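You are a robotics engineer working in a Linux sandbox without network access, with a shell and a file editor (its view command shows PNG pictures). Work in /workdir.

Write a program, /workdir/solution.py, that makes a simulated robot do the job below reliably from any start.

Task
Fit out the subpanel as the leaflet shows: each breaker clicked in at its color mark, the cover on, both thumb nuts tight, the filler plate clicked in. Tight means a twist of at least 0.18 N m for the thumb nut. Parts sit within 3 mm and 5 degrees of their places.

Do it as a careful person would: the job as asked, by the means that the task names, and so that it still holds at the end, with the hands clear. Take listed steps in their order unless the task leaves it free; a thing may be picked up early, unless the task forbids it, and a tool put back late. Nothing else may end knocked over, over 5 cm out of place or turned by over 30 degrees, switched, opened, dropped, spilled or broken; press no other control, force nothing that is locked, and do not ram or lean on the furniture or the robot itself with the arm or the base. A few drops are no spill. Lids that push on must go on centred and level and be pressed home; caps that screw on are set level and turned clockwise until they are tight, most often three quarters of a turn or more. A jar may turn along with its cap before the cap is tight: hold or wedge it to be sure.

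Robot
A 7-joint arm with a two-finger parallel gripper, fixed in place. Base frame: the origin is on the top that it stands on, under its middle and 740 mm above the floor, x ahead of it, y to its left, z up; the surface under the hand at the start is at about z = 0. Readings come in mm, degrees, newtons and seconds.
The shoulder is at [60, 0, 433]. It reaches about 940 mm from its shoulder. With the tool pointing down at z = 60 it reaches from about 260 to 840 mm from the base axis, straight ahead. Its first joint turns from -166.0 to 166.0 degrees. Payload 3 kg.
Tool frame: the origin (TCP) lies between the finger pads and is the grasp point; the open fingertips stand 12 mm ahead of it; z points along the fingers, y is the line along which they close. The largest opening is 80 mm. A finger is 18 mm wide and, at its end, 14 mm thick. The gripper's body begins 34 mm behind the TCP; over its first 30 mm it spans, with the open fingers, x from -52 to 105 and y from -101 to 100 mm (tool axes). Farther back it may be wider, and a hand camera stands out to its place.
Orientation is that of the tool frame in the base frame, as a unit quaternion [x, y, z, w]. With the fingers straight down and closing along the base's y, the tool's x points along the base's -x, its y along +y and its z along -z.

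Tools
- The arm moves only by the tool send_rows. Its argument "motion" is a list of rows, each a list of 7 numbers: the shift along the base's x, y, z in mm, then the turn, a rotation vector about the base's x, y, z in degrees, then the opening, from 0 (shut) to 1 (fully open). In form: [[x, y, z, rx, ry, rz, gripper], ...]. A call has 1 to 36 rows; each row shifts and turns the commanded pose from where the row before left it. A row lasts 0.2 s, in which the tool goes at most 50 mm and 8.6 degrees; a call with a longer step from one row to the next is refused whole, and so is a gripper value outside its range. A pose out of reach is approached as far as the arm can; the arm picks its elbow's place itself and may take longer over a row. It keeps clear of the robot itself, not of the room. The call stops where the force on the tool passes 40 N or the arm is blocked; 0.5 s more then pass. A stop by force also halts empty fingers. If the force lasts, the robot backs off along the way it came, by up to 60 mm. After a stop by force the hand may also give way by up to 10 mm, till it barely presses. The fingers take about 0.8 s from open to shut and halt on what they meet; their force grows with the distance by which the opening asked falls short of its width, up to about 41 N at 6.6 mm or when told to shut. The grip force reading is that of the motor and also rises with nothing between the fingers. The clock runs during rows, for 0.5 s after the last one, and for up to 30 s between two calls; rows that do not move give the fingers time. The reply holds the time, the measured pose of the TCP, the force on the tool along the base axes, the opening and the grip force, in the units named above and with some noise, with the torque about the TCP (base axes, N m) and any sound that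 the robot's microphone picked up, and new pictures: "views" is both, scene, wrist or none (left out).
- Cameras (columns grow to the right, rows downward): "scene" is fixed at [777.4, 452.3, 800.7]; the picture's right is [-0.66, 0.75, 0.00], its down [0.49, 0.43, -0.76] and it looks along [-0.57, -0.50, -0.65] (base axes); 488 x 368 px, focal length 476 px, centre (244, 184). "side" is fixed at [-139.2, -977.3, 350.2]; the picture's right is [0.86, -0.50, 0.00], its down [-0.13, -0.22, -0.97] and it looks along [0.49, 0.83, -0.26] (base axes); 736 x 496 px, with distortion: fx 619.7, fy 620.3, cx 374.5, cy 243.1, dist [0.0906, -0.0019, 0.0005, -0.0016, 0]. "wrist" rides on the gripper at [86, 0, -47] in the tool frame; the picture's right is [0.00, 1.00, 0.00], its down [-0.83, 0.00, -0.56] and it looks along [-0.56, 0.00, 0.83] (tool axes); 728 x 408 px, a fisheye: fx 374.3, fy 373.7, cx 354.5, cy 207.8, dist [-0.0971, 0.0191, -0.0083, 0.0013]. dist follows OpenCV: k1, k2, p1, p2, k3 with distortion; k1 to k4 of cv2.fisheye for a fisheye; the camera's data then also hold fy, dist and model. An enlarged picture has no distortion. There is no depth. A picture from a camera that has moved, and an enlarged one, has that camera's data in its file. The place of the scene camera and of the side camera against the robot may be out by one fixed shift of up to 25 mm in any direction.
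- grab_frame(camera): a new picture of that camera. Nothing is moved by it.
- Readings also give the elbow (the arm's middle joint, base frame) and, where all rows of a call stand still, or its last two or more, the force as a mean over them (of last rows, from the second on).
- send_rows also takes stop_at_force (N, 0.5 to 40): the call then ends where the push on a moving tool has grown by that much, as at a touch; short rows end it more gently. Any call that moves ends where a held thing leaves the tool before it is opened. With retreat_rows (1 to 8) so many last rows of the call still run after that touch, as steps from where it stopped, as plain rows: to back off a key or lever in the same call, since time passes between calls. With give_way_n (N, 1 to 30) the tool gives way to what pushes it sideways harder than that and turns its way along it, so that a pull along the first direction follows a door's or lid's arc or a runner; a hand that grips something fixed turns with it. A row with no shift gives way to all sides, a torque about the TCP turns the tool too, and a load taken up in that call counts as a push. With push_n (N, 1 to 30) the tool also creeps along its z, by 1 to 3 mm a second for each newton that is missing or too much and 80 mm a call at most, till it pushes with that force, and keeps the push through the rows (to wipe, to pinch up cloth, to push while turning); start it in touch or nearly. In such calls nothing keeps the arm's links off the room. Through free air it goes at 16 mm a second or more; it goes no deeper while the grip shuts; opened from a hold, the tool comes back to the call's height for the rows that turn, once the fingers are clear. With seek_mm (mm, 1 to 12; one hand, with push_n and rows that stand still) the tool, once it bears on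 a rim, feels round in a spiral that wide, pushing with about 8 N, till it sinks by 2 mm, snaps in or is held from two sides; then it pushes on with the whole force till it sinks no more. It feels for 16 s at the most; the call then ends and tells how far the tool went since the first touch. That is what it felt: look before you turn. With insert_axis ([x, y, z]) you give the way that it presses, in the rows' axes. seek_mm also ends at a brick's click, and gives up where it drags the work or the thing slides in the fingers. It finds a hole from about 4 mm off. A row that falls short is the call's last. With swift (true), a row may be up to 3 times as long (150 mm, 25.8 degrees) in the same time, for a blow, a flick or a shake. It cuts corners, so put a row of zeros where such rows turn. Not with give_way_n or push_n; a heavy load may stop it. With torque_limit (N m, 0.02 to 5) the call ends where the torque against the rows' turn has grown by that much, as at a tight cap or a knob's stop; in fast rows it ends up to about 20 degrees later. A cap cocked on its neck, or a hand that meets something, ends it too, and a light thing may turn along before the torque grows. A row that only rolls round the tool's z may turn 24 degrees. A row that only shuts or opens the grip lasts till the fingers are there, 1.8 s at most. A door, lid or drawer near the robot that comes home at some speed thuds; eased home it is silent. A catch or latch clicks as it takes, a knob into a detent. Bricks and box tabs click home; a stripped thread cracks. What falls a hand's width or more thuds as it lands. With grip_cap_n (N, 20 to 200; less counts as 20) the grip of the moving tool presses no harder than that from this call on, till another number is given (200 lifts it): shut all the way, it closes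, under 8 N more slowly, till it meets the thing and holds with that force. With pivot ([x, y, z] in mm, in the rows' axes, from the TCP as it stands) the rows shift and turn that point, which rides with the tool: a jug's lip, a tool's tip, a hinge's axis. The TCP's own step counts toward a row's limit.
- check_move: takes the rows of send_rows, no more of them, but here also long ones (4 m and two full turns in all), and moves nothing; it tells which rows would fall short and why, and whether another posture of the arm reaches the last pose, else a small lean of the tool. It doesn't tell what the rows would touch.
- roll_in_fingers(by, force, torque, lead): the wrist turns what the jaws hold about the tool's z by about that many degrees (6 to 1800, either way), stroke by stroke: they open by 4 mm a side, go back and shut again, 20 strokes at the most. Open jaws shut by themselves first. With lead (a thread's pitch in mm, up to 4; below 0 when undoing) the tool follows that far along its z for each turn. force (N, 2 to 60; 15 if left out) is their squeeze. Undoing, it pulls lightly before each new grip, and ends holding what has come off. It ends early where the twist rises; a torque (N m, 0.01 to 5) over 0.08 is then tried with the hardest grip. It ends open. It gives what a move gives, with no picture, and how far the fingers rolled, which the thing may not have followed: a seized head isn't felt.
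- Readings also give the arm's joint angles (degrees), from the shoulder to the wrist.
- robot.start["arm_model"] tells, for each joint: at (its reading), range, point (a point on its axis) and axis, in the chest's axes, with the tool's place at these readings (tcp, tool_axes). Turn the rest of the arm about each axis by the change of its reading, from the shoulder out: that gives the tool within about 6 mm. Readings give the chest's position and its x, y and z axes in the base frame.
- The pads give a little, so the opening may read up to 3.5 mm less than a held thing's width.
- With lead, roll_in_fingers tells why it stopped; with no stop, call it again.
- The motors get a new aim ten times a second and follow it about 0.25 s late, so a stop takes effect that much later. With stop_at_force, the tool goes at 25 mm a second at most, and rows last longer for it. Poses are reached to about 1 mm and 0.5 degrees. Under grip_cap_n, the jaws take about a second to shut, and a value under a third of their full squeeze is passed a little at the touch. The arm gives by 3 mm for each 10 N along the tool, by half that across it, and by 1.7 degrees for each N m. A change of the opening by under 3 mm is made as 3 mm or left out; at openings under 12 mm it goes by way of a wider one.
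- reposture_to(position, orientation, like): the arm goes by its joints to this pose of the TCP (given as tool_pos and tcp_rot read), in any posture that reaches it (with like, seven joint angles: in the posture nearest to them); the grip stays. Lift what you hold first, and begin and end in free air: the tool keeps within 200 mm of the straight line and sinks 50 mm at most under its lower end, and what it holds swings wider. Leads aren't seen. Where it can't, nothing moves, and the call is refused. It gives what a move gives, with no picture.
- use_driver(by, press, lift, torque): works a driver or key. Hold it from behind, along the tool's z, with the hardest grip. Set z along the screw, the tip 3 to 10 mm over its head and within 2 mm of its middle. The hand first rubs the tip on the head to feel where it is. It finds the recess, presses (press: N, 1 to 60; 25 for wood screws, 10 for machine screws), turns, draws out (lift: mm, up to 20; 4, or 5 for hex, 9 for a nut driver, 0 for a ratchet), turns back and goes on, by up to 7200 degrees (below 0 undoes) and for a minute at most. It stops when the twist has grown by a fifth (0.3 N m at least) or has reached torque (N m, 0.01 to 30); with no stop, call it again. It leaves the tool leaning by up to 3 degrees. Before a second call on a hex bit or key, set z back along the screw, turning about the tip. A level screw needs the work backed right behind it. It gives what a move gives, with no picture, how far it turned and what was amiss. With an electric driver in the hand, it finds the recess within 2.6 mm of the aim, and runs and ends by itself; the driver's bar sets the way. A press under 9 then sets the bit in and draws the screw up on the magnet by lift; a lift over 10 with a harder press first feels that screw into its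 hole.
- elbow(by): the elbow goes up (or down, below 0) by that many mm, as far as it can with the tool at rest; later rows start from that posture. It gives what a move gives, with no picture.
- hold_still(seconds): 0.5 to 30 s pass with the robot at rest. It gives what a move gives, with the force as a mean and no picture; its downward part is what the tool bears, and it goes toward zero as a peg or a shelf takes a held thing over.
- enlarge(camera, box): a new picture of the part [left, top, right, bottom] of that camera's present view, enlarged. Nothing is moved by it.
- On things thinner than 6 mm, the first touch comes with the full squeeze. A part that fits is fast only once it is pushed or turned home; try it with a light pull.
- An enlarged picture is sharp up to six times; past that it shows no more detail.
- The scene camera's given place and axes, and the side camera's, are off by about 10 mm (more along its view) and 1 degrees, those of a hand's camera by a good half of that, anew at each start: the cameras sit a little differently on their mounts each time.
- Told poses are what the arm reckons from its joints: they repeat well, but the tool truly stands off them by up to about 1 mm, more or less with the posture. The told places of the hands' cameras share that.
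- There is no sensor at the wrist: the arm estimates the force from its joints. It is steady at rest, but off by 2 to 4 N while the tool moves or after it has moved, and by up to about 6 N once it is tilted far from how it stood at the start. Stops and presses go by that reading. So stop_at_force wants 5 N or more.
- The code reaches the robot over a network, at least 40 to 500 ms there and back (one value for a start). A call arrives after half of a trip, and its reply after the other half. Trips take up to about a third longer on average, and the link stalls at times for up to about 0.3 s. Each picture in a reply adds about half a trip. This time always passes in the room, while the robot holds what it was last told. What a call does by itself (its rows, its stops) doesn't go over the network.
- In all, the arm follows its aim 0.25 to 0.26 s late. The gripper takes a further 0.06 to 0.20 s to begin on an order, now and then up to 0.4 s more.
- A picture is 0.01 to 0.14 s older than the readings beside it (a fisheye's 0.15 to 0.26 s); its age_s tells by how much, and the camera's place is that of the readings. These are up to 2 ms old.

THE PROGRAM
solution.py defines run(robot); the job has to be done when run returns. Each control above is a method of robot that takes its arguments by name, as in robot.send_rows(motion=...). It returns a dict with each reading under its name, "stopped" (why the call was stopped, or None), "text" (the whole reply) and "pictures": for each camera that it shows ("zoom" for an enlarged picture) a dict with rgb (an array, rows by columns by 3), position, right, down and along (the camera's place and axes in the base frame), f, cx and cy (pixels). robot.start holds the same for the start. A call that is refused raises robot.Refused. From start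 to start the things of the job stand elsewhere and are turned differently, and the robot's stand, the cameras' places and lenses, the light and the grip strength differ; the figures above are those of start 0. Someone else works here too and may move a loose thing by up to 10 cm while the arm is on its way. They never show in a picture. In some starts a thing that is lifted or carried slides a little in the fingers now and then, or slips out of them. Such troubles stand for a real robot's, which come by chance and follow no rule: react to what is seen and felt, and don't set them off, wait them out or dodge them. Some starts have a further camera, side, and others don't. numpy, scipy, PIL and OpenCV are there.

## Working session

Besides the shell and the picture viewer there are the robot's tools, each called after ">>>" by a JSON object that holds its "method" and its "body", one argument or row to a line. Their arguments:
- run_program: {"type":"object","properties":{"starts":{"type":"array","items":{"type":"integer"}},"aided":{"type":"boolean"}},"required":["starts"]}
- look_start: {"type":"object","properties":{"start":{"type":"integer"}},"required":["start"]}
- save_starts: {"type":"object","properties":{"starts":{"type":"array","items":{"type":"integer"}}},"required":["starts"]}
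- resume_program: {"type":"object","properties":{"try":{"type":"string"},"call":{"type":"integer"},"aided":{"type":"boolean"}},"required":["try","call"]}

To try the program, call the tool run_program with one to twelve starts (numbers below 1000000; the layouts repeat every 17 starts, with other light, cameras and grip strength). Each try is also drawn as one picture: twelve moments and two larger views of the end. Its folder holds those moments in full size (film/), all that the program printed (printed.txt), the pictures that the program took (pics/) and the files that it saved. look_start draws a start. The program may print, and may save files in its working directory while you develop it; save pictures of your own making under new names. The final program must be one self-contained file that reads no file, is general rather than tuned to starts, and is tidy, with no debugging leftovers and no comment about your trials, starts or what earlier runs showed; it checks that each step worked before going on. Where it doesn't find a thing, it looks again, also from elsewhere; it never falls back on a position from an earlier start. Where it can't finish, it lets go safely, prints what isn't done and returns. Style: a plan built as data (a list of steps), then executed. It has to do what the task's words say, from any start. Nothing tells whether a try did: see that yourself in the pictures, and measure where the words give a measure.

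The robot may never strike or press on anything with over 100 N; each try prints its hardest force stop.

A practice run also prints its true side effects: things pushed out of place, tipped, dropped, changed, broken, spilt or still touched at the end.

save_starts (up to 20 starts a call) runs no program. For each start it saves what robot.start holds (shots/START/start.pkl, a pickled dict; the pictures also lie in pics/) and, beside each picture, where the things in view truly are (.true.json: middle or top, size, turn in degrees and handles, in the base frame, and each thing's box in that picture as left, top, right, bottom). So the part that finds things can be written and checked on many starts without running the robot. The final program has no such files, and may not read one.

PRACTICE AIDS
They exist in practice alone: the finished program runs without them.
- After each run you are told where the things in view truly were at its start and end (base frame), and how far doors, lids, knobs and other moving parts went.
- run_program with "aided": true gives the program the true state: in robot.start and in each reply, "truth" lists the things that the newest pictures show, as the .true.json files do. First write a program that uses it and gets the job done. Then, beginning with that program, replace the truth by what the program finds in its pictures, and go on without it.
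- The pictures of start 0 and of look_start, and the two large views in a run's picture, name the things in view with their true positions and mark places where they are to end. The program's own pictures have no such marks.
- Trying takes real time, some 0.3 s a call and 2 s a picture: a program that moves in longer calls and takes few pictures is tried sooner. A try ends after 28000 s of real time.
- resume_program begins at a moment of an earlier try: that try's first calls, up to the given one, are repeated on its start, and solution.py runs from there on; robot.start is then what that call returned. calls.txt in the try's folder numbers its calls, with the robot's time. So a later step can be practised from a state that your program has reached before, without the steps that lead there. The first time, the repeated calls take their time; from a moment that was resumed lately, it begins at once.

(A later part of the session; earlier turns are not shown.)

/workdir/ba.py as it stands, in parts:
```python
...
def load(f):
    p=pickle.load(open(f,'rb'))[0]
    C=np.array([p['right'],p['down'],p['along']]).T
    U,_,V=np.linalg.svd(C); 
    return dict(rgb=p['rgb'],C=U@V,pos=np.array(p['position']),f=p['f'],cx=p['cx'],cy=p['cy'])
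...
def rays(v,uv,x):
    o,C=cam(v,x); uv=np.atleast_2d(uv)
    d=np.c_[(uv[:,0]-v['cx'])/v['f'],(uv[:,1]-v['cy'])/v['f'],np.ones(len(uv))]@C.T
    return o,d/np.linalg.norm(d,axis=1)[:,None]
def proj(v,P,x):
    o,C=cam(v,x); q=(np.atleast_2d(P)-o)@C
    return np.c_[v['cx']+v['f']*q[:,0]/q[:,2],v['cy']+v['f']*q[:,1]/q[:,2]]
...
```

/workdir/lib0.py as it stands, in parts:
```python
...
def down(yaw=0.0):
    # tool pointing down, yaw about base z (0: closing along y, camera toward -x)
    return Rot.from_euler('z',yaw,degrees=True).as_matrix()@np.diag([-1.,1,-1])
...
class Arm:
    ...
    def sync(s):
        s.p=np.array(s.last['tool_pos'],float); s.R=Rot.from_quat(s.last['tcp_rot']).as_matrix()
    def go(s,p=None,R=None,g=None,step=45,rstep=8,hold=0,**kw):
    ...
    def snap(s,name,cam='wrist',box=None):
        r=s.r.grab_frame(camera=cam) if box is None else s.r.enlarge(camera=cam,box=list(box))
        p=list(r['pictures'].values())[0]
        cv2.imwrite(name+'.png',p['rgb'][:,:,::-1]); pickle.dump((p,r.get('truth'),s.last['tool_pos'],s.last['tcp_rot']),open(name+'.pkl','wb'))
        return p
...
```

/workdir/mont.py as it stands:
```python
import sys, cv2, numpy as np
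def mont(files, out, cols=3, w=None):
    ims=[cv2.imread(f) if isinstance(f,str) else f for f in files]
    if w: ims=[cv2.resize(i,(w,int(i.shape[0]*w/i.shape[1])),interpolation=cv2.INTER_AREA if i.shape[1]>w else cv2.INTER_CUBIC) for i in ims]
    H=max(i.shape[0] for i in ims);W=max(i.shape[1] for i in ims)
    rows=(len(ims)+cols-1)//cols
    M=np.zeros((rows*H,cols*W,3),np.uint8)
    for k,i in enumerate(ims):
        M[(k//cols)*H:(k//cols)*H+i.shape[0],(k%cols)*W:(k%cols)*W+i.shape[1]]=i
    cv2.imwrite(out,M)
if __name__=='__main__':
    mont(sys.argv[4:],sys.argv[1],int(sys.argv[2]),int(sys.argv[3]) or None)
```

View /workdir/v/a.png

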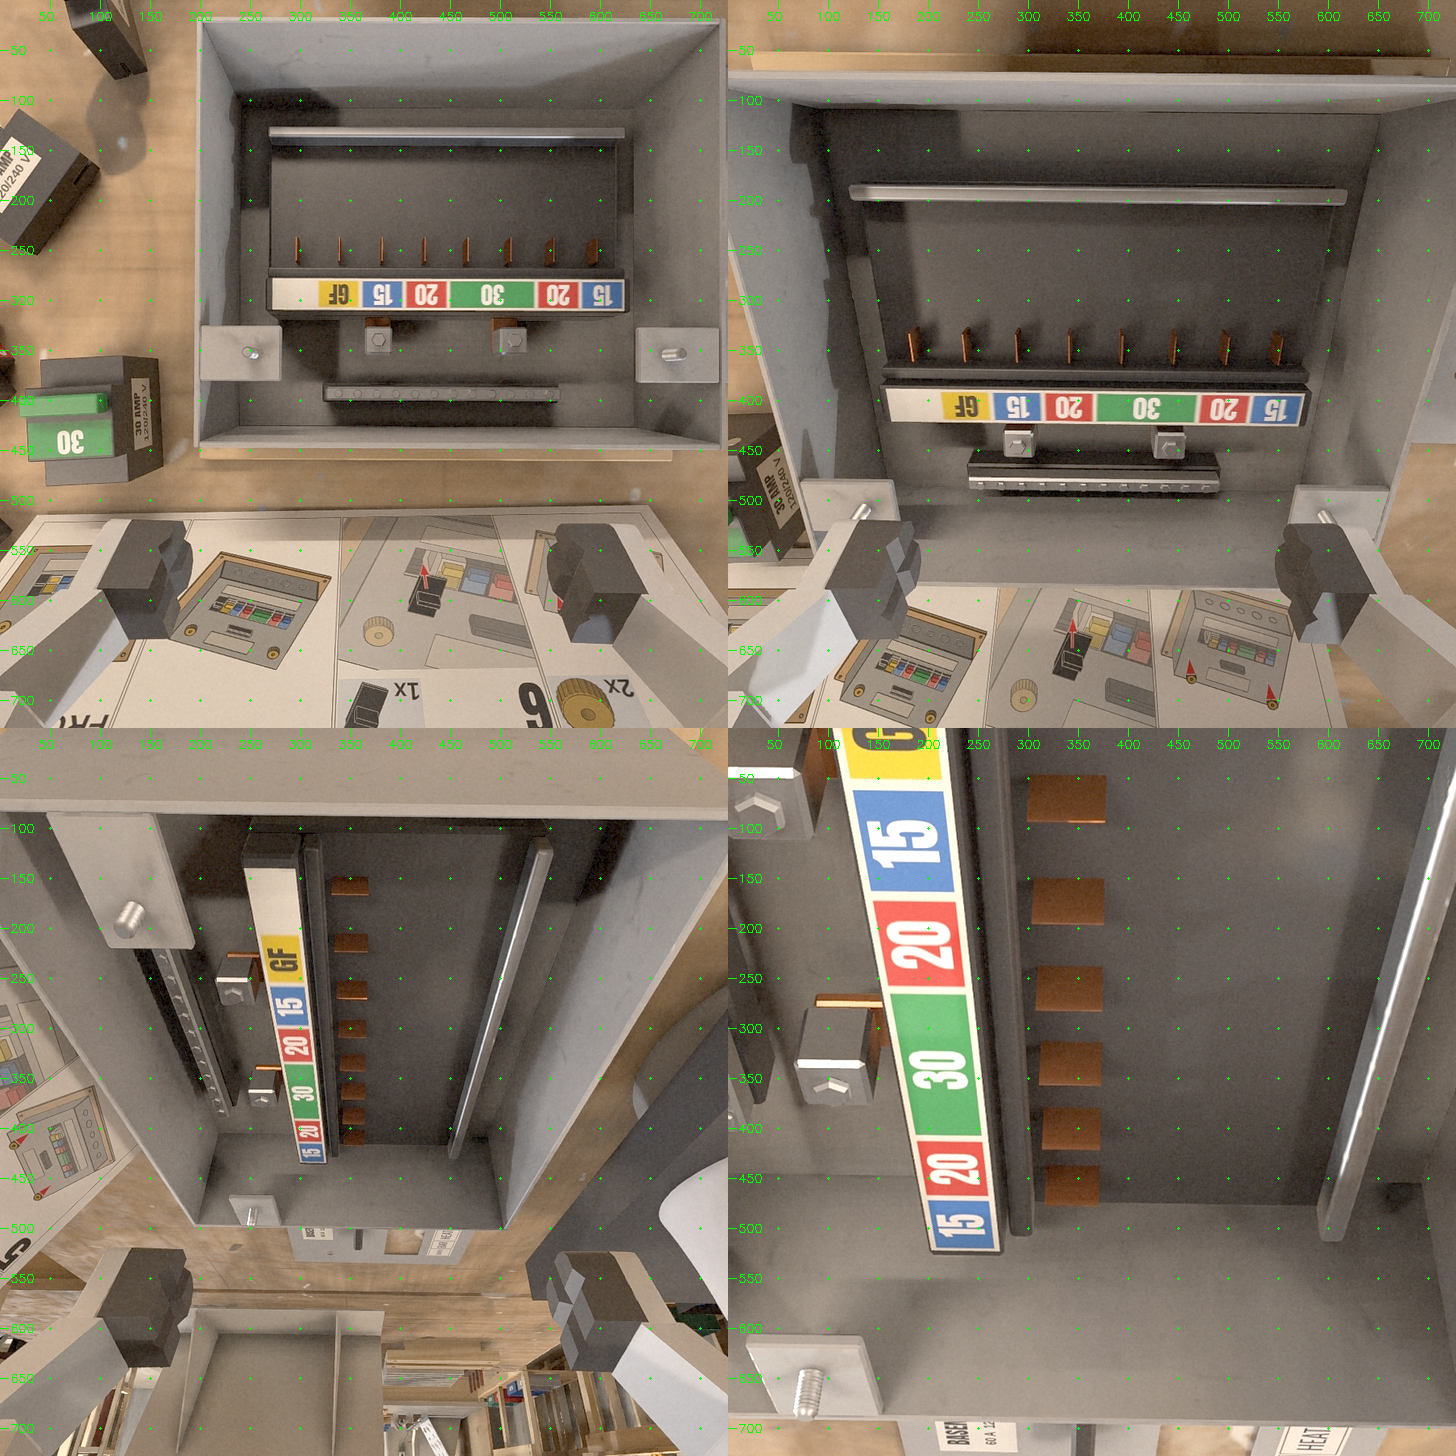

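```bash
cd /workdir; cat > tri.py <<'E'
from ba import *
x=np.load('x0.npy'); R='runs/005_start0/'
_V={}
def V(n):
    if n not in _V: _V[n]=load(R+n+'.pkl')
    return _V[n]
def tri(name,**obs):
    A=np.zeros((3,3));b=np.zeros(3)
    for n,uv in obs.items():
        o,d=rays(V(n),np.array(uv,float),x); d=d[0]; M=np.eye(3)-np.outer(d,d); A+=M; b+=M@o
    P=np.linalg.solve(A,b)
    print(name,P.round(1),[np.round(proj(V(n),P,x)[0]-uv,1).tolist() for n,uv in obs.items()]); return P
def onz(n,uv,z):
    o,d=rays(V(n),np.array(uv,float),x); return o+d*((z-o[2])/d[:,2:])
def ortho(n,z,c,w,h,s,yaw=0):
    u,v=np.meshgrid((np.arange(int(w*s))-w*s/2)/s,(np.arange(int(h*s))-h*s/2)/s)
    a=np.radians(yaw); ex=np.array([np.cos(a),np.sin(a),0]); ey=np.array([-np.sin(a),np.cos(a),0])
    P=np.array([c[0],c[1],z])+u.reshape(-1,1)*ex-v.reshape(-1,1)*ey
    m=proj(V(n),P,x).astype(np.float32).reshape(*u.shape,2)
    return cv2.remap(V(n)['rgb'][:,:,::-1],m[...,0],m[...,1],cv2.INTER_CUBIC)
E
python3 - <<'E'
from tri import *
tri('strip white front',panT_0=(272,279),panF_0=(159,389),panS_0=(295,140))
tri('strip white rear',panT_0=(272,310),panF_0=(163,421),panS_0=(246,140))
tri('strip blue front',panT_0=(624,280),panF_0=(576,394),panS_0=(326,433))
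tri('strip blue rear',panT_0=(624,311),panF_0=(572,426),panS_0=(301,433))
tri('rim rear left',panT_0=(724,449),panS_0=(195,498))
tri('rim front left',panT_0=(724,19),panS_0=(506,501))
tri('lug R inner front',panT_0=(281,326),panF_0=(165,480),panS_0=(195,219))
tri('lug L inner front',panT_0=(636,328),panF_0=(566,485),panS_0=(275,468))
tri('stud R top',panT_0=(249,352),panS_0=(125,196))
tri('stud L top',panT_0=(681,354),panS_1=(80,680))
tri('stab0 front top',panT_0=(296,237),panF_0=(182,328),panS_0=(368,166))
tri('stab0 rear top',panT_0=(296,263),panF_0=(185,359),panS_0=(332,166))
tri('stab7 front top',panT_0=(597,239),panF_0=(554,334),panS_1=(370,477))
tri('stab7 rear top',panT_0=(597,265),panF_0=(552,365),panS_1=(318,477))
tri('stab7 front bot',panT_0=(587,242),panF_0=(545,331),panS_1=(370,439))
tri('rail end R',panT_0=(270,131),panF_0=(122,192),panS_0=(546,122))
tri('rail end L',panT_0=(624,132),panF_0=(619,199),panS_1=(605,508))
tri('ridge end R',panT_0=(270,271),panF_0=(154,373),panS_0=(311,120))
tri('ridge end L',panT_0=(624,272),panF_0=(579,378),panS_1=(293,504))
tri('floor FL',panT_0=(632,109),panF_0=(652,112),panS_0=(493,405))
print(onz('panT_0',[(197,18),(194,447),(724,19),(724,449)],90).round(1))
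E
```

```text
strip white front [ 326.6 -152.    57.8] [[1.0, -0.2], [-1.1, -0.5], [-1.2, -0.3]]
strip white rear [ 344.2 -152.2   58.2] [[0.5, -1.0], [0.0, -0.3], [-2.2, -0.7]]
strip blue front [327.3  51.3  57.4] [[0.1, 0.3], [-0.4, -0.5], [0.0, 0.3]]
strip blue rear [345.   52.1  57.1] [[1.2, -0.1], [-1.4, -0.9], [-0.4, 0.2]]
rim rear left [419.2  82.9  92.1] [[0.3, -0.5], [-0.4, -0.1]]
rim front left [201.   84.   91.2] [[-0.1, 0.4], [0.2, 0.1]]
lug R inner front [ 357.3 -141.2   89.6] [[0.7, 0.0], [-0.7, 0.2], [0.0, -0.4]]
lug L inner front [357.6  40.   89.5] [[-0.1, -1.1], [0.6, 0.1], [-1.0, -0.3]]
stud R top [ 371.4 -155.6   99.8] [[-0.3, 0.4], [0.9, 0.4]]
stud L top [371.9  55.2 101.3] [[0.1, -0.2], [-0.3, -0.1]]
stab0 front top [ 299.4 -139.1   49.9] [[1.2, -0.8], [0.1, 2.7], [2.0, -2.4]]
stab0 rear top [ 314.5 -139.3   50.6] [[0.7, -1.9], [0.6, 1.4], [-1.2, -2.2]]
stab7 front top [300.6  39.4  50.5] [[0.4, -1.2], [0.7, 2.6], [1.8, -3.4]]
stab7 rear top [315.5  40.1  50.4] [[1.7, -2.1], [-0.7, 0.4], [-3.3, -2.8]]
stab7 front bot [300.9  37.7  41. ] [[0.2, 0.7], [-0.6, -0.2], [1.3, 0.8]]
rail end R [ 237.1 -155.4   51. ] [[-0.2, 0.2], [0.1, -0.1], [0.1, 0.3]]
rail end L [238.   55.6  50.8] [[0.9, 0.4], [-1.8, -1.9], [-1.7, 1.5]]
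ridge end R [ 320.8 -155.5   51.3] [[-0.7, 0.3], [0.3, -0.7], [-0.2, 1.0]]
ridge end L [321.6  54.4  51.2] [[-0.4, 0.8], [-0.0, -0.4], [0.9, 1.1]]
floor FL [200.8  82.2  11.4] [[0.7, -1.7], [-0.9, -3.4], [-3.1, -0.1]]
[[ 198.6 -185.3   90. ]
 [ 419.4 -186.    90. ]
 [ 200.    85.    90. ]
 [ 419.8   84.3   90. ]]
```

```bash
cd /workdir; cat > kin.py <<'E'
import numpy as np
from scipy.spatial.transform import Rotation as Rot
SHOULDER=np.array([60.,0,433])
LIMITS=np.array([[-164,164],[-99,99],[-164,164],[6,174],[-164,164],[-33,179],[-209,119]],float)
def _rz(a):
    c,s=np.cos(a),np.sin(a); o=np.zeros_like(c)
    return np.stack([c,-s,o,s,c,o,o,o,o+1],-1).reshape(*np.shape(a),3,3)
def _ry(a):
    c,s=np.cos(a),np.sin(a); o=np.zeros_like(c)
    return np.stack([c,o,s,o,o+1,o,-s,o,c],-1).reshape(*np.shape(a),3,3)
def fk(q):
    """frames: upper arm (origin shoulder), forearm (origin elbow), link5 (wrist), link6 (wrist), tool"""
    a=np.radians(np.asarray(q,float))
    R3=_rz(a[...,0])@_ry(a[...,1])@_rz(a[...,2])
    E=SHOULDER+R3@np.array([82.5,0,316])
    R4=R3@_ry(a[...,3])
    W=E+R4@np.array([-82.5,0,384])
    R5=R4@_rz(a[...,4])
    R6=R5@_ry(a[...,5])
    T=W+R6@np.array([-88.,0,207])
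    R7=R6@_rz(a[...,6])
    return dict(R3=R3,E=E,R4=R4,W=W,R5=R5,R6=R6,T=T,R7=R7)
def ik(p,R,q7):
    """all solutions for wrist-roll samples q7 (deg): (n,7)"""
    q7=np.asarray(q7,float)
    R6=R@_rz(-np.radians(q7))
    W=p-R6@np.array([-88.,0,207]); v=W-SHOULDER; d2=(v*v).sum(-1)
    L1,L2=np.hypot(82.5,316),np.hypot(82.5,384)
    c=(d2-L1*L1-L2*L2)/(2*L1*L2)
    a4=np.arccos(np.clip(c,-1,1))+np.arctan2(82.5,316)+np.arctan2(82.5,384)
    ok=abs(c)<1
    v3=np.array([82.5,0,316])+_ry(a4)@np.array([-82.5,0,384])
    v4=np.einsum('nji,nj->ni',_ry(a4),v3)
    v6=np.einsum('nji,nj->ni',R6,v)
    h=np.hypot(v6[:,0],v6[:,2]); k=v4[:,2]/h; ok&=abs(k)<1
    out=[]
    for s in (1,-1):
        a6=-np.arctan2(v6[:,0],v6[:,2])+s*np.arccos(np.clip(k,-1,1))
        v5=np.einsum('nij,nj->ni',_ry(a6),v6)
        a5=np.arctan2(0,v4[:,0])-np.arctan2(v5[:,1],v5[:,0])
        R3=R6@_ry(-a6)@_rz(-a5)@_ry(-a4)
        for t in (1,-1):
            a2=t*np.arccos(np.clip(R3[:,2,2],-1,1))
            a1=np.arctan2(t*R3[:,1,2],t*R3[:,0,2]); a3=np.arctan2(t*R3[:,2,1],-t*R3[:,2,0])
            q=np.degrees(np.stack([a1,a2,a3,a4,a5,a6],-1)); q=(q+180)%360-180; q[:,3]=np.degrees(a4)
            out.append(np.c_[q,q7][ok])
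    q=np.concatenate(out)
    return q[((q>=LIMITS[:,0])&(q<=LIMITS[:,1])).all(1)]
E
python3 - <<'E'
from kin import *
import time
for q,p in [([-71.7,-2.93,-0.72,143.09,-0.05,39.84,-72.35],[200.1,-442.0,303.9]),([-128.0, -67.2, 112.4, 112.5, 33.2, 101.1, -45.5],[444.5,-96.1,197.9]),([-68.8, 7.6, -10.2, 162.2, -43.5, 0.9, 54.4],[182.6,-353.5,177.3])]:
    f=fk(q); print(f['T'].round(1),p,f['E'].round(1),Rot.from_matrix(f['R7']).as_quat().round(3))
    print(ik(f['T'],f['R7'],[q[6]]).round(1))
t=time.time(); Q=ik(np.array([279,-50,102.]),np.diag([-1.,1,-1])@Rot.from_euler('z',90,degrees=True).as_matrix(),np.arange(-208,119,8)); print(time.time()-t); 
np.set_printoptions(suppress=True,linewidth=150)
F=fk(Q); print(np.c_[Q,F['E'],F['W']].round(0)[F['E'][:,2]>450])
E
```

```text
[ 200.1 -441.9  303.8] [200.1, -442.0, 303.9] [ 79.8 -63.2 752.8] [0. 1. 0. 0.]
[[-71.7  -2.9  -0.7 143.1  -0.   39.8 -72.4]]
[444.6 -95.9 197.5] [444.5, -96.1, 197.9] [307.  192.2 526.5] [-0.002  0.88   0.003 -0.474]
[[  52.    67.2  -67.6  112.5   33.2  101.1  -45.5]
 [-128.   -67.2  112.4  112.5   33.2  101.1  -45.5]]
[ 182.7 -353.7  177.3] [182.6, -353.5, 177.3] [  90.6 -119.3  735.5] [ 0.703  0.706 -0.061  0.06 ]
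[[-68.8   7.6 -10.2 162.2 -43.5   0.9  54.4]]
0.0006597042083740234
[[ -97.   36.   51.  167. -112.   29. -208.   95. -233.  660.  238. -128.  309.]
 [ -79.   27.   38.  165. -113.   18. -200.  148. -189.  684.  249. -133.  309.]
 [ -62.   23.   25.  163. -117.   11. -192.  181. -156.  693.  261. -136.  309.]
 [ -49.   22.   14.  162. -121.    6. -184.  203. -132.  695.  273. -138.  309.]
 [ -39.   22.    7.  160. -127.    3. -176.  217. -115.  695.  285. -138.  309.]
 [ -32.   22.    2.  158. -132.    1. -168.  228. -102.  694.  297. -136.  309.]
 [ -27.   23.   -1.  157. -138.   -0. -160.  235.  -92.  693.  309. -133.  309.]
 [ -24.   23.   -2.  156. -144.   -1. -152.  242.  -84.  691.  320. -128.  309.]
 [ -21.   23.   -3.  155. -150.   -2. -144.  247.  -76.  690.  331. -121.  309.]
 [ -19.   24.   -3.  154. -156.   -3. -136.  251.  -70.  689.  340. -113.  309.]
 [ -17.   24.   -2.  153. -161.   -3. -128.  254.  -64.  688.  348. -104.  309.]
 [  -9.   24.    2.  153.  163.   -3.  -80.  262.  -29.  688.  366.  -35.  309.]
 [  -7.   24.    3.  153.  157.   -3.  -72.  262.  -22.  689.  363.  -23.  309.]
 [  -5.   24.    3.  154.  151.   -2.  -64.  261.  -15.  690.  358.  -11.  309.]
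 [  -3.   23.    2.  155.  145.   -2.  -56.  260.   -6.  691.  352.   -1.  309.]
 [   1.   23.    1.  157.  140.   -1.  -48.  259.    4.  692.  344.    9.  309.]
 [   5.   22.   -1.  158.  134.    1.  -40.  256.   15.  694.  336.   17.  309.]
 [  11.   22.   -5.  160.  128.    3.  -32.  253.   30.  695.  326.   25.  309.]
 [  20.   22.  -12.  161.  123.    5.  -24.  248.   50.  695.  315.   30.  309.]
 [  32.   23.  -22.  163.  118.    9.  -16.  240.   78.  694.  303.   35.  309.]
 [  49.   26.  -34.  165.  114.   16.   -8.  227.  118.  688.  291.   37.  309.]
 [  67.   33.  -48.  167.  112.   25.    0.  202.  175.  669.  279.   38.  309.]
 [  83.   45.  -57.  168.  112.   39.    8.  160.  244.  626.  267.   37.  309.]
 [  96.   60.  -60.  170.  115.   56.   16.  100.  301.  553.  255.   35.  309.]
 [ 107.   76.  -58.  172.  120.   72.   24.   34.  324.  465.  243.   30.  309.]
 [  83.  -36. -129.  167. -112.   29. -208.   95. -233.  660.  238. -128.  309.]
 [ 101.  -27. -142.  165. -113.   18. -200.  148. -189.  684.  249. -133.  309.]
 [ 118.  -23. -155.  163. -117.   11. -192.  181. -156.  693.  261. -136.  309.]
 [-148.  -23.  158.  163.  118.    9.  -16.  240.   78.  694.  303.   35.  309.]
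 [-131.  -26.  146.  165.  114.   16.   -8.  227.  118.  688.  291.   37.  309.]
 [-113.  -33.  132.  167.  112.   25.    0.  202.  175.  669.  279.   38.  309.]
 [ -97.  -45.  123.  168.  112.   39.    8.  160.  244.  626.  267.   37.  309.]
 [ -84.  -60.  120.  170.  115.   56.   16.  100.  301.  553.  255.   35.  309.]
 [ -73.  -76.  122.  172.  120.   72.   24.   34.  324.  465.  243.   30.  309.]
 [ -54.   35.   50.  172.   60.  -31.   24.  244. -147.  660.  243.   30.  309.]
 [ -48.   31.   45.  174.   53.  -27.   32.  245. -120.  674.  232.   25.  309.]
 [ 126.  -35. -130.  172.   60.  -31.   24.  244. -147.  660.  243.   30.  309.]
 [ 132.  -31. -135.  174.   53.  -27.   32.  245. -120.  674.  232.   25.  309.]]
```

```bash
cd /workdir; cat lib0.py kin.py > solution.py; cat >> solution.py <<'E'
def rep(a,q):
    f=fk(q)
    try:
        r=a.r.reposture_to(position=[float(x) for x in f['T']],orientation=[float(x) for x in Rot.from_matrix(f['R7']).as_quat()],like=[float(x) for x in q])
    except a.r.Refused as e:
        print('REFUSED',e); return
    a.last=r; a.sync(); print('rep',np.round(q,1),r['joint angles'],r['clock'],r['tool_pos'],f['T'].round(1),r['stopped']); return r
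def best(p,R,cost):
    Q=ik(np.array(p,float),R,np.arange(-208,119,1)); return Q[np.argmin(cost(Q))]
def sidebox(robot,P,h):
    c=robot.start['pictures']['side']; d=np.array(P)-c['position']; z=d@c['along']
    u=c['cx']+c['f']*(d@c['right'])/z; v=c['cy']+c['f']*(d@c['down'])/z; h=h*c['f']/z
    return [int(u-h),int(v-h),int(u+h),int(v+h)]
def run(robot):
    a=Arm(robot)
    P=[100,-600,200]
    for k,yaw in enumerate([58,-32,-122]):
        q=best(P,down(yaw),lambda Q:abs(Q[:,2])+abs(Q[:,4])); r=rep(a,q)
        if k==0: print(r['text'])
        a.snap(f'hand{k}','side',sidebox(robot,[100,-600,270],150))
        a.snap(f'fing{k}','side',sidebox(robot,[100,-600,205],50))
    a.go(g=0,hold=6); a.snap('fing3','side',sidebox(robot,[100,-600,205],40)); a.snap('fw0',box=[280,280,430,408])
    a.go(g=.55,hold=6); a.snap('fw1',box=[250,280,460,408])
    a.go(g=1,hold=6)
    print(robot.check_move(motion=[[0,0,-100,0,0,0,1],[0,400,0,0,0,0,1]]))
    q=best([279,-50,250],down(90),lambda Q:abs(Q[:,4]+135)+abs(Q[:,2])); rep(a,q)
    for z in (200,150,250,150):
        a.go([279,-50,z],step=10); print(z,a.last['joint angles'],a.last['tool_pos'])
    a.go([279,-50,250]); a.go(hold=20); print(a.last['joint angles'],a.last['tool_pos'])
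    q=best([279,-50,250],down(90),lambda Q:abs(Q[:,4]-135)+abs(Q[:,2])); rep(a,q)
    for z in (200,150,250,150):
        a.go([279,-50,z],step=10); print(z,a.last['joint angles'],a.last['tool_pos'])
    a.go([279,-50,250])
    q=best([300,-400,250],down(0),lambda Q:abs(Q[:,4]-40)); rep(a,q)
    for z in (200,150,250,150):
        a.go([300,-400,z],step=10); print(z,a.last['joint angles'],a.last['tool_pos'])
    print(robot.check_move(motion=[[0,0,100,0,0,0,1],[700,0,0,0,0,0,1]])['text'])
    q=best([300,-400,250],down(0),lambda Q:abs(Q[:,4])+abs(Q[:,2])); rep(a,q)
    a.snap('plate','side',[0,100,300,400]); a.snap('plate2','scene',[220,0,488,268])
E
```

```text
(no output)
```

>>> {"method": "run_program", "body": {
  "starts": [0],
  "aided": true
}}

```text
start 0: the program crashed; ended at 3 s after 2 calls; force stops 0; side effects: none; picture: runs/006_start0/film.png
truly, at the start (base frame, mm): subpanel cover middle [279.0, 275.0, 13.0], turned -91.0 degrees; fifteen-amp breaker middle [137.0, -273.0, 37.0], turned -75.0 degrees; twenty-amp breaker middle [247.0, -337.0, 12.0], turned -93.0 degrees; double breaker middle [411.0, -265.0, 37.0], turned -87.0 degrees; twenty-amp breaker middle [375.0, -375.0, 12.0], turned 164.0 degrees; fifteen-amp breaker middle [493.0, -396.0, 12.0], turned -10.0 degrees; ground fault breaker middle [183.0, -428.0, 37.0], turned -80.0 degrees; thumb nut middle [127.0, -514.0, 8.0], turned 18.0 degrees; thumb nut middle [377.0, -587.0, 8.0], turned 95.0 degrees; filler plate middle [233.0, -579.0, 13.0], turned 115.0 degrees
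truly, at the end (base frame, mm): subpanel cover middle [279.0, 275.0, 13.0], turned -91.0 degrees; fifteen-amp breaker middle [137.0, -273.0, 37.0], turned -75.0 degrees; twenty-amp breaker middle [247.0, -337.0, 12.0], turned -93.0 degrees; double breaker middle [411.0, -265.0, 37.0], turned -87.0 degrees; twenty-amp breaker middle [375.0, -375.0, 12.0], turned 164.0 degrees; fifteen-amp breaker middle [493.0, -396.0, 12.0], turned -10.0 degrees; ground fault breaker middle [183.0, -428.0, 37.0], turned -80.0 degrees; thumb nut middle [127.0, -514.0, 8.0], turned 18.0 degrees; thumb nut middle [377.0, -587.0, 8.0], turned 95.0 degrees; filler plate middle [233.0, -579.0, 13.0], turned 115.0 degrees
rep [ -86.5   28.4    0.3  116.    -0.3   35.5 -144. ] [-86.7, 28.5, 0.5, 115.9, -0.4, 35.7, -144.3] 2.5 [99.6, -600.0, 199.6] [ 100. -600.  200.] None
clock: 2.5
tool_pos: [99.6, -600.0, 199.6]
tcp_rot: [-0.487, 0.873, 0.002, 0.001]
force: [-0.7, -0.1, 0.8]
moment: [0.09, -0.25, 0.13]
finger_gap: 80.0
grasp_force: 0.0
joint angles: [-86.7, 28.5, 0.5, 115.9, -0.4, 35.7, -144.3]
elbow: [74.0, -223.3, 670.9]
chest position: [-0.0, -0.1, 432.8]
chest axes: [[1.0, 0.0, 0.0], [0.0, 1.0, 0.0], [0.0, 0.0, 1.0]]
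Traceback (most recent call last):
  File "solution.py", line 108, in run
    a.snap(f'hand{k}','side',sidebox(robot,[100,-600,270],150))
    ~~~~~~^^^^^^^^^^^^^^^^^^^^^^^^^^^^^^^^^^^^^^^^^^^^^^^^^^^^^
  File "solution.py", line 29, in snap
    r=s.r.grab_frame(camera=cam) if box is None else s.r.enlarge(camera=cam,box=list(box))
                                                     ~~~~~~~~~~~^^^^^^^^^^^^^^^^^^^^^^^^^^
Refused: -14 is not a number from 0 to 496
```

```bash
cd /workdir; sed -i 's/return \[int(u-h),int(v-h),int(u+h),int(v+h)\]/return [int(u-h),max(0,int(v-h)),int(u+h),int(v+h)]/' solution.py
```

```text
(no output)
```

>>> {"method": "run_program", "body": {
  "starts": [0],
  "aided": true
}}

```text
start 0: the program ran to its end; ended at 62 s after 38 calls; force stops 0; side effects: none; picture: runs/007_start0/film.png
truly, at the start (base frame, mm): subpanel cover middle [279.0, 275.0, 13.0], turned -91.0 degrees; fifteen-amp breaker middle [137.0, -273.0, 37.0], turned -75.0 degrees; twenty-amp breaker middle [247.0, -337.0, 12.0], turned -93.0 degrees; double breaker middle [411.0, -265.0, 37.0], turned -87.0 degrees; twenty-amp breaker middle [375.0, -375.0, 12.0], turned 164.0 degrees; fifteen-amp breaker middle [493.0, -396.0, 12.0], turned -10.0 degrees; ground fault breaker middle [183.0, -428.0, 37.0], turned -80.0 degrees; thumb nut middle [127.0, -514.0, 8.0], turned 18.0 degrees; thumb nut middle [377.0, -587.0, 8.0], turned 95.0 degrees; filler plate middle [233.0, -579.0, 13.0], turned 115.0 degrees
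truly, at the end (base frame, mm): subpanel cover middle [279.0, 275.0, 13.0], turned -91.0 degrees; fifteen-amp breaker middle [137.0, -273.0, 37.0], turned -75.0 degrees; twenty-amp breaker middle [247.0, -337.0, 12.0], turned -93.0 degrees; double breaker middle [411.0, -265.0, 37.0], turned -87.0 degrees; twenty-amp breaker middle [375.0, -375.0, 12.0], turned 164.0 degrees; fifteen-amp breaker middle [493.0, -396.0, 12.0], turned -10.0 degrees; ground fault breaker middle [183.0, -428.0, 37.0], turned -80.0 degrees; thumb nut middle [127.0, -514.0, 8.0], turned 18.0 degrees; thumb nut middle [377.0, -587.0, 8.0], turned 95.0 degrees; filler plate middle [233.0, -579.0, 13.0], turned 115.0 degrees; subpanel leaflet middle [572.0, -111.0, 133.0], turned -89.0 degrees
'name': 'twenty-amp breaker', 'centre': [375.0, -375.0, 12.0], 'size': [25.0, 76.0, 76.0], 'yaw': 164.0, 'tilt': 90, 'foot_top_z': [0.0, 25.0]}, {'name': 'fifteen-amp breaker', 'centre': [493.0, -396.0, 12.0], 'size': [25.0, 76.0, 74.0], 'yaw': -10.0, 'tilt': 90, 'foot_top_z': [0.0, 25.0]}, {'name': 'ground fault breaker', 'centre': [183.0, -428.0, 37.0], 'size': [25.0, 76.0, 74.0], 'yaw': -80.0, 'tilt': 0, 'foot_top_z': [0.0, 74.0]}, {'name': 'thumb nut', 'centre': [127.0, -514.0, 8.0], 'size': [26.0, 26.0, 16.0], 'yaw': 18.0, 'tilt': 0, 'foot_top_z': [0.0, 16.0]}, {'name': 'thumb nut', 'centre': [377.0, -587.0, 8.0], 'size': [26.0, 26.0, 16.0], 'yaw': 95.0, 'tilt': 0, 'foot_top_z': [0.0, 16.0]}, {'name': 'filler plate', 'centre': [233.0, -579.0, 13.0], 'size': [24.0, 52.0, 25.0], 'yaw': 115.0, 'tilt': 0, 'foot_top_z': [0.0, 25.0]}], 'pictures': {}}
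rep [ -92.4  -19.    67.7  159.1 -146.4  -32.9   35. ] [-91.3, -17.8, 67.1, 158.9, -148.1, -32.4, 36.8] 22.1 [279.0, -49.9, 249.8] [279. -50. 250.] None
200 [-123.2, -13.9, 98.3, 160.0, -141.6, -22.6, 29.1] [278.7, -50.0, 200.1]
150 [-162.3, -14.9, 131.9, 164.5, -115.9, -12.3, -3.2] [278.9, -50.3, 149.7]
250 [-92.1, -18.6, 67.4, 159.0, -146.9, -32.8, 35.3] [279.0, -50.4, 250.2]
150 [-162.5, -14.9, 132.2, 164.3, -117.0, -12.3, -2.0] [278.8, -50.1, 149.7]
[-92.0, -18.4, 67.4, 159.0, -147.1, -32.6, 35.5] [278.8, -50.1, 249.9]
REFUSED it found no way there; nothing moved
200 [-122.9, -14.1, 97.8, 160.2, -140.9, -22.6, 28.1] [278.7, -50.2, 199.8]
150 [-161.8, -15.1, 131.4, 164.5, -115.3, -12.5, -3.7] [279.3, -50.0, 149.5]
250 [-92.1, -18.5, 67.4, 159.0, -146.9, -32.7, 35.4] [279.1, -49.9, 250.0]
150 [-162.7, -14.9, 132.4, 164.3, -116.7, -12.3, -2.3] [278.9, -50.0, 149.6]
rep [ 21.   24.6 -76.8 141.5  39.5  39.6 -87. ] [19.7, 22.3, -75.5, 141.9, 36.0, 38.2, -84.6] 51.5 [299.5, -399.9, 249.5] [ 300. -400.  250.] None
200 [6.4, 27.1, -60.0, 140.7, 44.9, 33.6, -90.6] [300.4, -400.5, 200.5]
150 [-2.5, 33.8, -48.9, 138.1, 55.3, 30.3, -97.6] [300.2, -400.4, 150.5]
250 [19.6, 21.5, -75.4, 141.9, 34.7, 37.9, -83.7] [300.4, -399.7, 250.7]
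150 [-3.3, 33.3, -48.1, 138.3, 54.7, 29.7, -97.2] [300.0, -399.9, 149.9]
would fall short: row 2 (row 2: the arm is stretched; short by 239.0 mm and 0.0 degrees; no clear posture reaches the last pose from here)
rep [-5.940e+01  4.600e+00  3.000e-01  1.439e+02 -1.000e-01  3.150e+01
 -5.900e+01] [-57.6, 4.6, -1.4, 144.0, 0.6, 31.4, -59.3] 62.1 [300.3, -399.8, 250.1] [ 300. -400.  250.] None
```

```bash
cd /workdir; R=runs/007_start0; cut -c1-400 $R/printed.txt | sed -n 13,17p; cat $R/calls.txt | tr '\n' ';'; python3 mont.py v/a.png 3 560 $R/{hand0,hand1,hand2,fing0,fing1,fing3,fw1,plate,plate2}.png
```

```text
rep [-86.5  28.4   0.3 116.   -0.3  35.5 -54. ] [-85.0, 28.5, -1.2, 115.9, 1.3, 35.5, -55.1] 5.6 [99.9, -600.4, 199.7] [ 100. -600.  200.] None
rep [-86.5  28.4   0.3 116.   -0.3  35.5  36. ] [-85.4, 28.4, -0.7, 116.2, 0.3, 35.3, 35.5] 8.8 [100.0, -600.0, 200.0] [ 100. -600.  200.] None
{'stopped': None, 'text': 'every row is in reach', 'every row is in reach': '', 'truth': [{'name': 'subpanel cover', 'centre': [279.0, 275.0, 13.0], 'size': [270.0, 220.0, 25.0], 'yaw': -91.0, 'tilt': 0, 'foot_top_z': [0.0, 25.0]}, {'name': 'fifteen-amp breaker', 'centre': [137.0, -273.0, 37.0], 'size': [25.0, 76.0, 74.0], 'yaw': -75.0, 'tilt': 0, 'foot_top_z': [0.0, 74.0]}, {'name': 'twenty-amp b
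rep [ -92.4  -19.    67.7  159.1 -146.4  -32.9   35. ] [-91.3, -17.8, 67.1, 158.9, -148.1, -32.4, 36.8] 22.1 [279.0, -49.9, 249.8] [279. -50. 250.] None
200 [-123.2, -13.9, 98.3, 160.0, -141.6, -22.6, 29.1] [278.7, -50.0, 200.1]
1 2.5 s reposture_to;2 2.5 s enlarge;3 2.7 s enlarge;4 5.6 s reposture_to;5 5.7 s enlarge;6 5.8 s enlarge;7 8.8 s reposture_to;8 8.9 s enlarge;9 9.0 s enlarge;10 11.9 s send_rows;11 11.9 s enlarge;12 12.1 s enlarge;13 14.7 s send_rows;14 14.8 s enlarge;15 17.3 s send_rows;16 17.3 s check_move;17 22.1 s reposture_to;18 23.7 s send_rows;19 25.3 s send_rows;20 27.9 s send_rows;21 30.4 s send_rows;22 31.9 s send_rows;23 36.6 s send_rows;24 38.3 s send_rows;25 39.9 s send_rows;26 42.4 s send_rows;27 45.0 s send_rows;28 46.4 s send_rows;29 51.5 s reposture_to;30 53.0 s send_rows;31 54.6 s send_rows;32 57.2 s send_rows;33 59.8 s send_rows;34 59.8 s check_move;35 62.1 s reposture_to;36 62.2 s enlarge;37 62.4 s enlarge;
```

View /workdir/v/a.png

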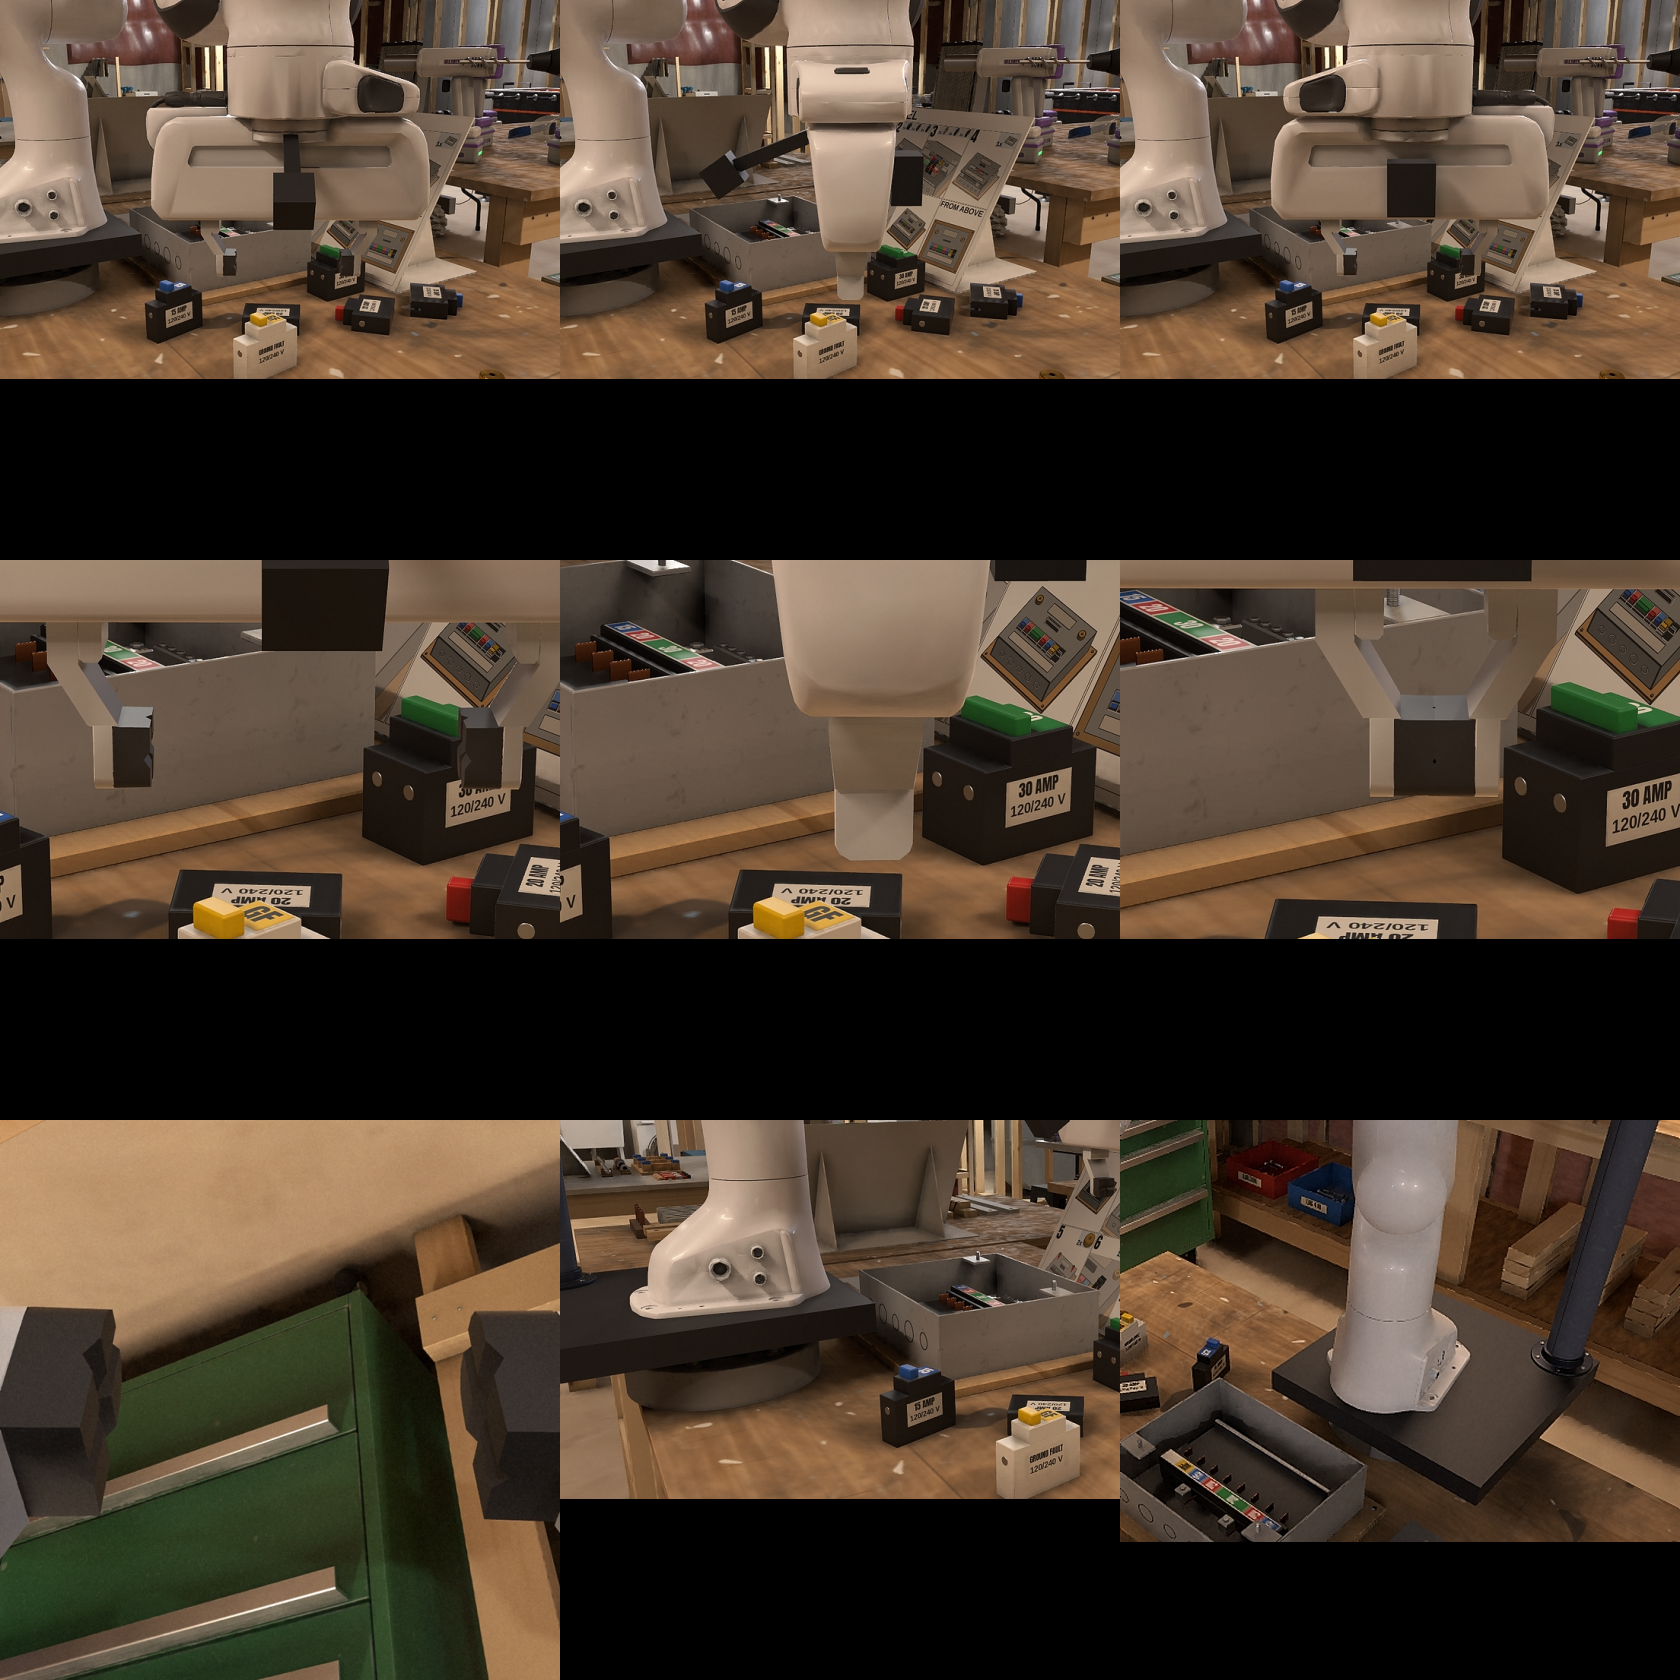

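```bash
cd /workdir; cat >> kin.py <<'E'
def jac(q):
    f=fk(q); a=np.radians(q)
    R1=_rz(a[0]); ax=np.array([[0,0,1.],R1[:,1],f['R3'][:,2],f['R4'][:,1],f['R5'][:,2],f['R6'][:,1],f['R7'][:,2]])
    at=np.array([SHOULDER,SHOULDER,SHOULDER,f['E'],f['W'],f['W'],f['T']])
    return f,np.r_[np.cross(ax,f['T']-at).T/1000,ax.T]
def follow(q,p,R,n=20):
    q=np.array(q,float); f=fk(q); p0,R0=f['T'],f['R7']; rv=Rot.from_matrix(R@R0.T).as_rotvec()
    for t in np.arange(1,n+1)/n:
        for _ in range(3):
            f,J=jac(q); e=np.r_[(p0+(p-p0)*t-f['T'])/1000,Rot.from_matrix(Rot.from_rotvec(rv*t).as_matrix()@R0@f['R7'].T).as_rotvec()]
            q=q+np.degrees(np.linalg.pinv(J)@e)
    return q
E
python3 - <<'E'
from kin import *
np.set_printoptions(suppress=True,linewidth=150,precision=1)
for q0,q1 in [([19.7, 22.3, -75.5, 141.9, 36.0, 38.2, -84.6],[-2.5, 33.8, -48.9, 138.1, 55.3, 30.3, -97.6]),([-91.3, -17.8, 67.1, 158.9, -148.1, -32.4, 36.8],[-162.3, -14.9, 131.9, 164.5, -115.9, -12.3, -3.2]),
 ([-58.2, 24.1, -2.0, 130.4, -38.4, 51.0, -29.0],None),([-69.4, 25.5, 20.9, 134.7, -42.9, 55.4, -13.0],[-61.1, 39.7, 22.9, 109.2, -38.5, 68.9, -13.9]),([-105.7, -54.5, 79.6, 146.8, 60.9, 66.0, -189.4],None),([-61.0, -84.4, 69.6, 169.7, 68.9, 87.9, 8.6],[-79.7, -80.6, 77.0, 152.7, 74.4, 87.5, 67.1])]:
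    if q1 is None: continue
    f=fk(q1); print(follow(q0,f['T'],f['R7']),np.array(q1))
E
```

```text
[ -2.3  33.9 -49.1 138.1  55.5  30.4 -97.7] [ -2.5  33.8 -48.9 138.1  55.3  30.3 -97.6]
[-164.7  -14.7  134.7  163.6 -119.5  -12.     0.9] [-162.3  -14.9  131.9  164.5 -115.9  -12.3   -3.2]
[-61.   39.7  22.7 109.2 -38.4  68.8 -14. ] [-61.1  39.7  22.9 109.2 -38.5  68.9 -13.9]
[-80.6 -84.3  77.  152.5  76.1  90.8  66.4] [-79.7 -80.6  77.  152.7  74.4  87.5  67.1]
```

```bash
cd /workdir; python3 - <<'E'
from tri import *
from mont import mont
def og(n,z,c,w,h,s,yaw,gamma=.7,step=10):
    im=ortho(n,z,c,w,h,s,yaw); im=(255*(im/255.)**gamma).astype(np.uint8).copy()
    H,W=im.shape[:2]
    for k in range(-30,31):
        X=int(round(W/2+k*step*s));Y=int(round(H/2-k*step*s))
        cv2.line(im,(X,0),(X,6),(0,255,0));cv2.putText(im,str(k*step),(X-10,17),0,.35,(0,255,0))
        cv2.line(im,(0,Y),(6,Y),(0,255,0));cv2.putText(im,str(k*step),(8,Y+4),0,.35,(0,255,0))
        for j in range(-30,31): cv2.circle(im,(X,int(round(H/2-j*step*s))),1,(0,255,0),-1)
    return im
# lying 20 amp: corners
for n,pts in [('l20T_0',[(380,122),(571,262),(359,556),(166,414),(277,148),(161,309),(360,212),(454,280),(328,452),(234,385)]),('l20bT_0',[(234,128),(58,287),(299,557),(476,398),(339,144),(472,291),(251,202),(164,279),(305,437),(391,360)])]:
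    P=onz(n,np.array(pts)*728/600,25)[:,:2]; c=P[:4].mean(0); u=P[0]-P[1]+P[3]-P[2]; u/=np.linalg.norm(u); v=np.array([-u[1],u[0]])
    print(c,np.degrees(np.arctan2(u[1],u[0]))); print(np.c_[(P-c)@v,(P-c)@u].round(1).tolist())
ims=[og('l20T_0',25,(247,-337),100,100,7,-38.5+180+90),og('gfT_0',62,(183,-428),100,100,7,-80),og('filT_0',8,(233,-579),70,70,10,115),og('covT_0',1.5,(279,275),280,280,2.5,-91,step=20)]
mont(ims,'v/a.png',2)
E
```

```text
[ 254.05333693 -326.18018823] -125.72798991102333
[[-37.4, 24.6], [-37.4, -24.2], [37.4, -24.9], [37.4, 24.5], [-20.5, 38.6], [20.6, 38.2], [-20.0, 16.9], [-20.1, -7.0], [23.9, -7.1], [24.3, 16.7]]
[ 383.02439164 -384.72888314] 132.4587882519085
[[37.5, 24.7], [37.5, -24.5], [-37.5, -24.7], [-37.5, 24.5], [20.5, 38.7], [-20.6, 38.7], [23.8, 17.1], [24.0, -7.0], [-19.9, -7.2], [-20.0, 16.7]]
```

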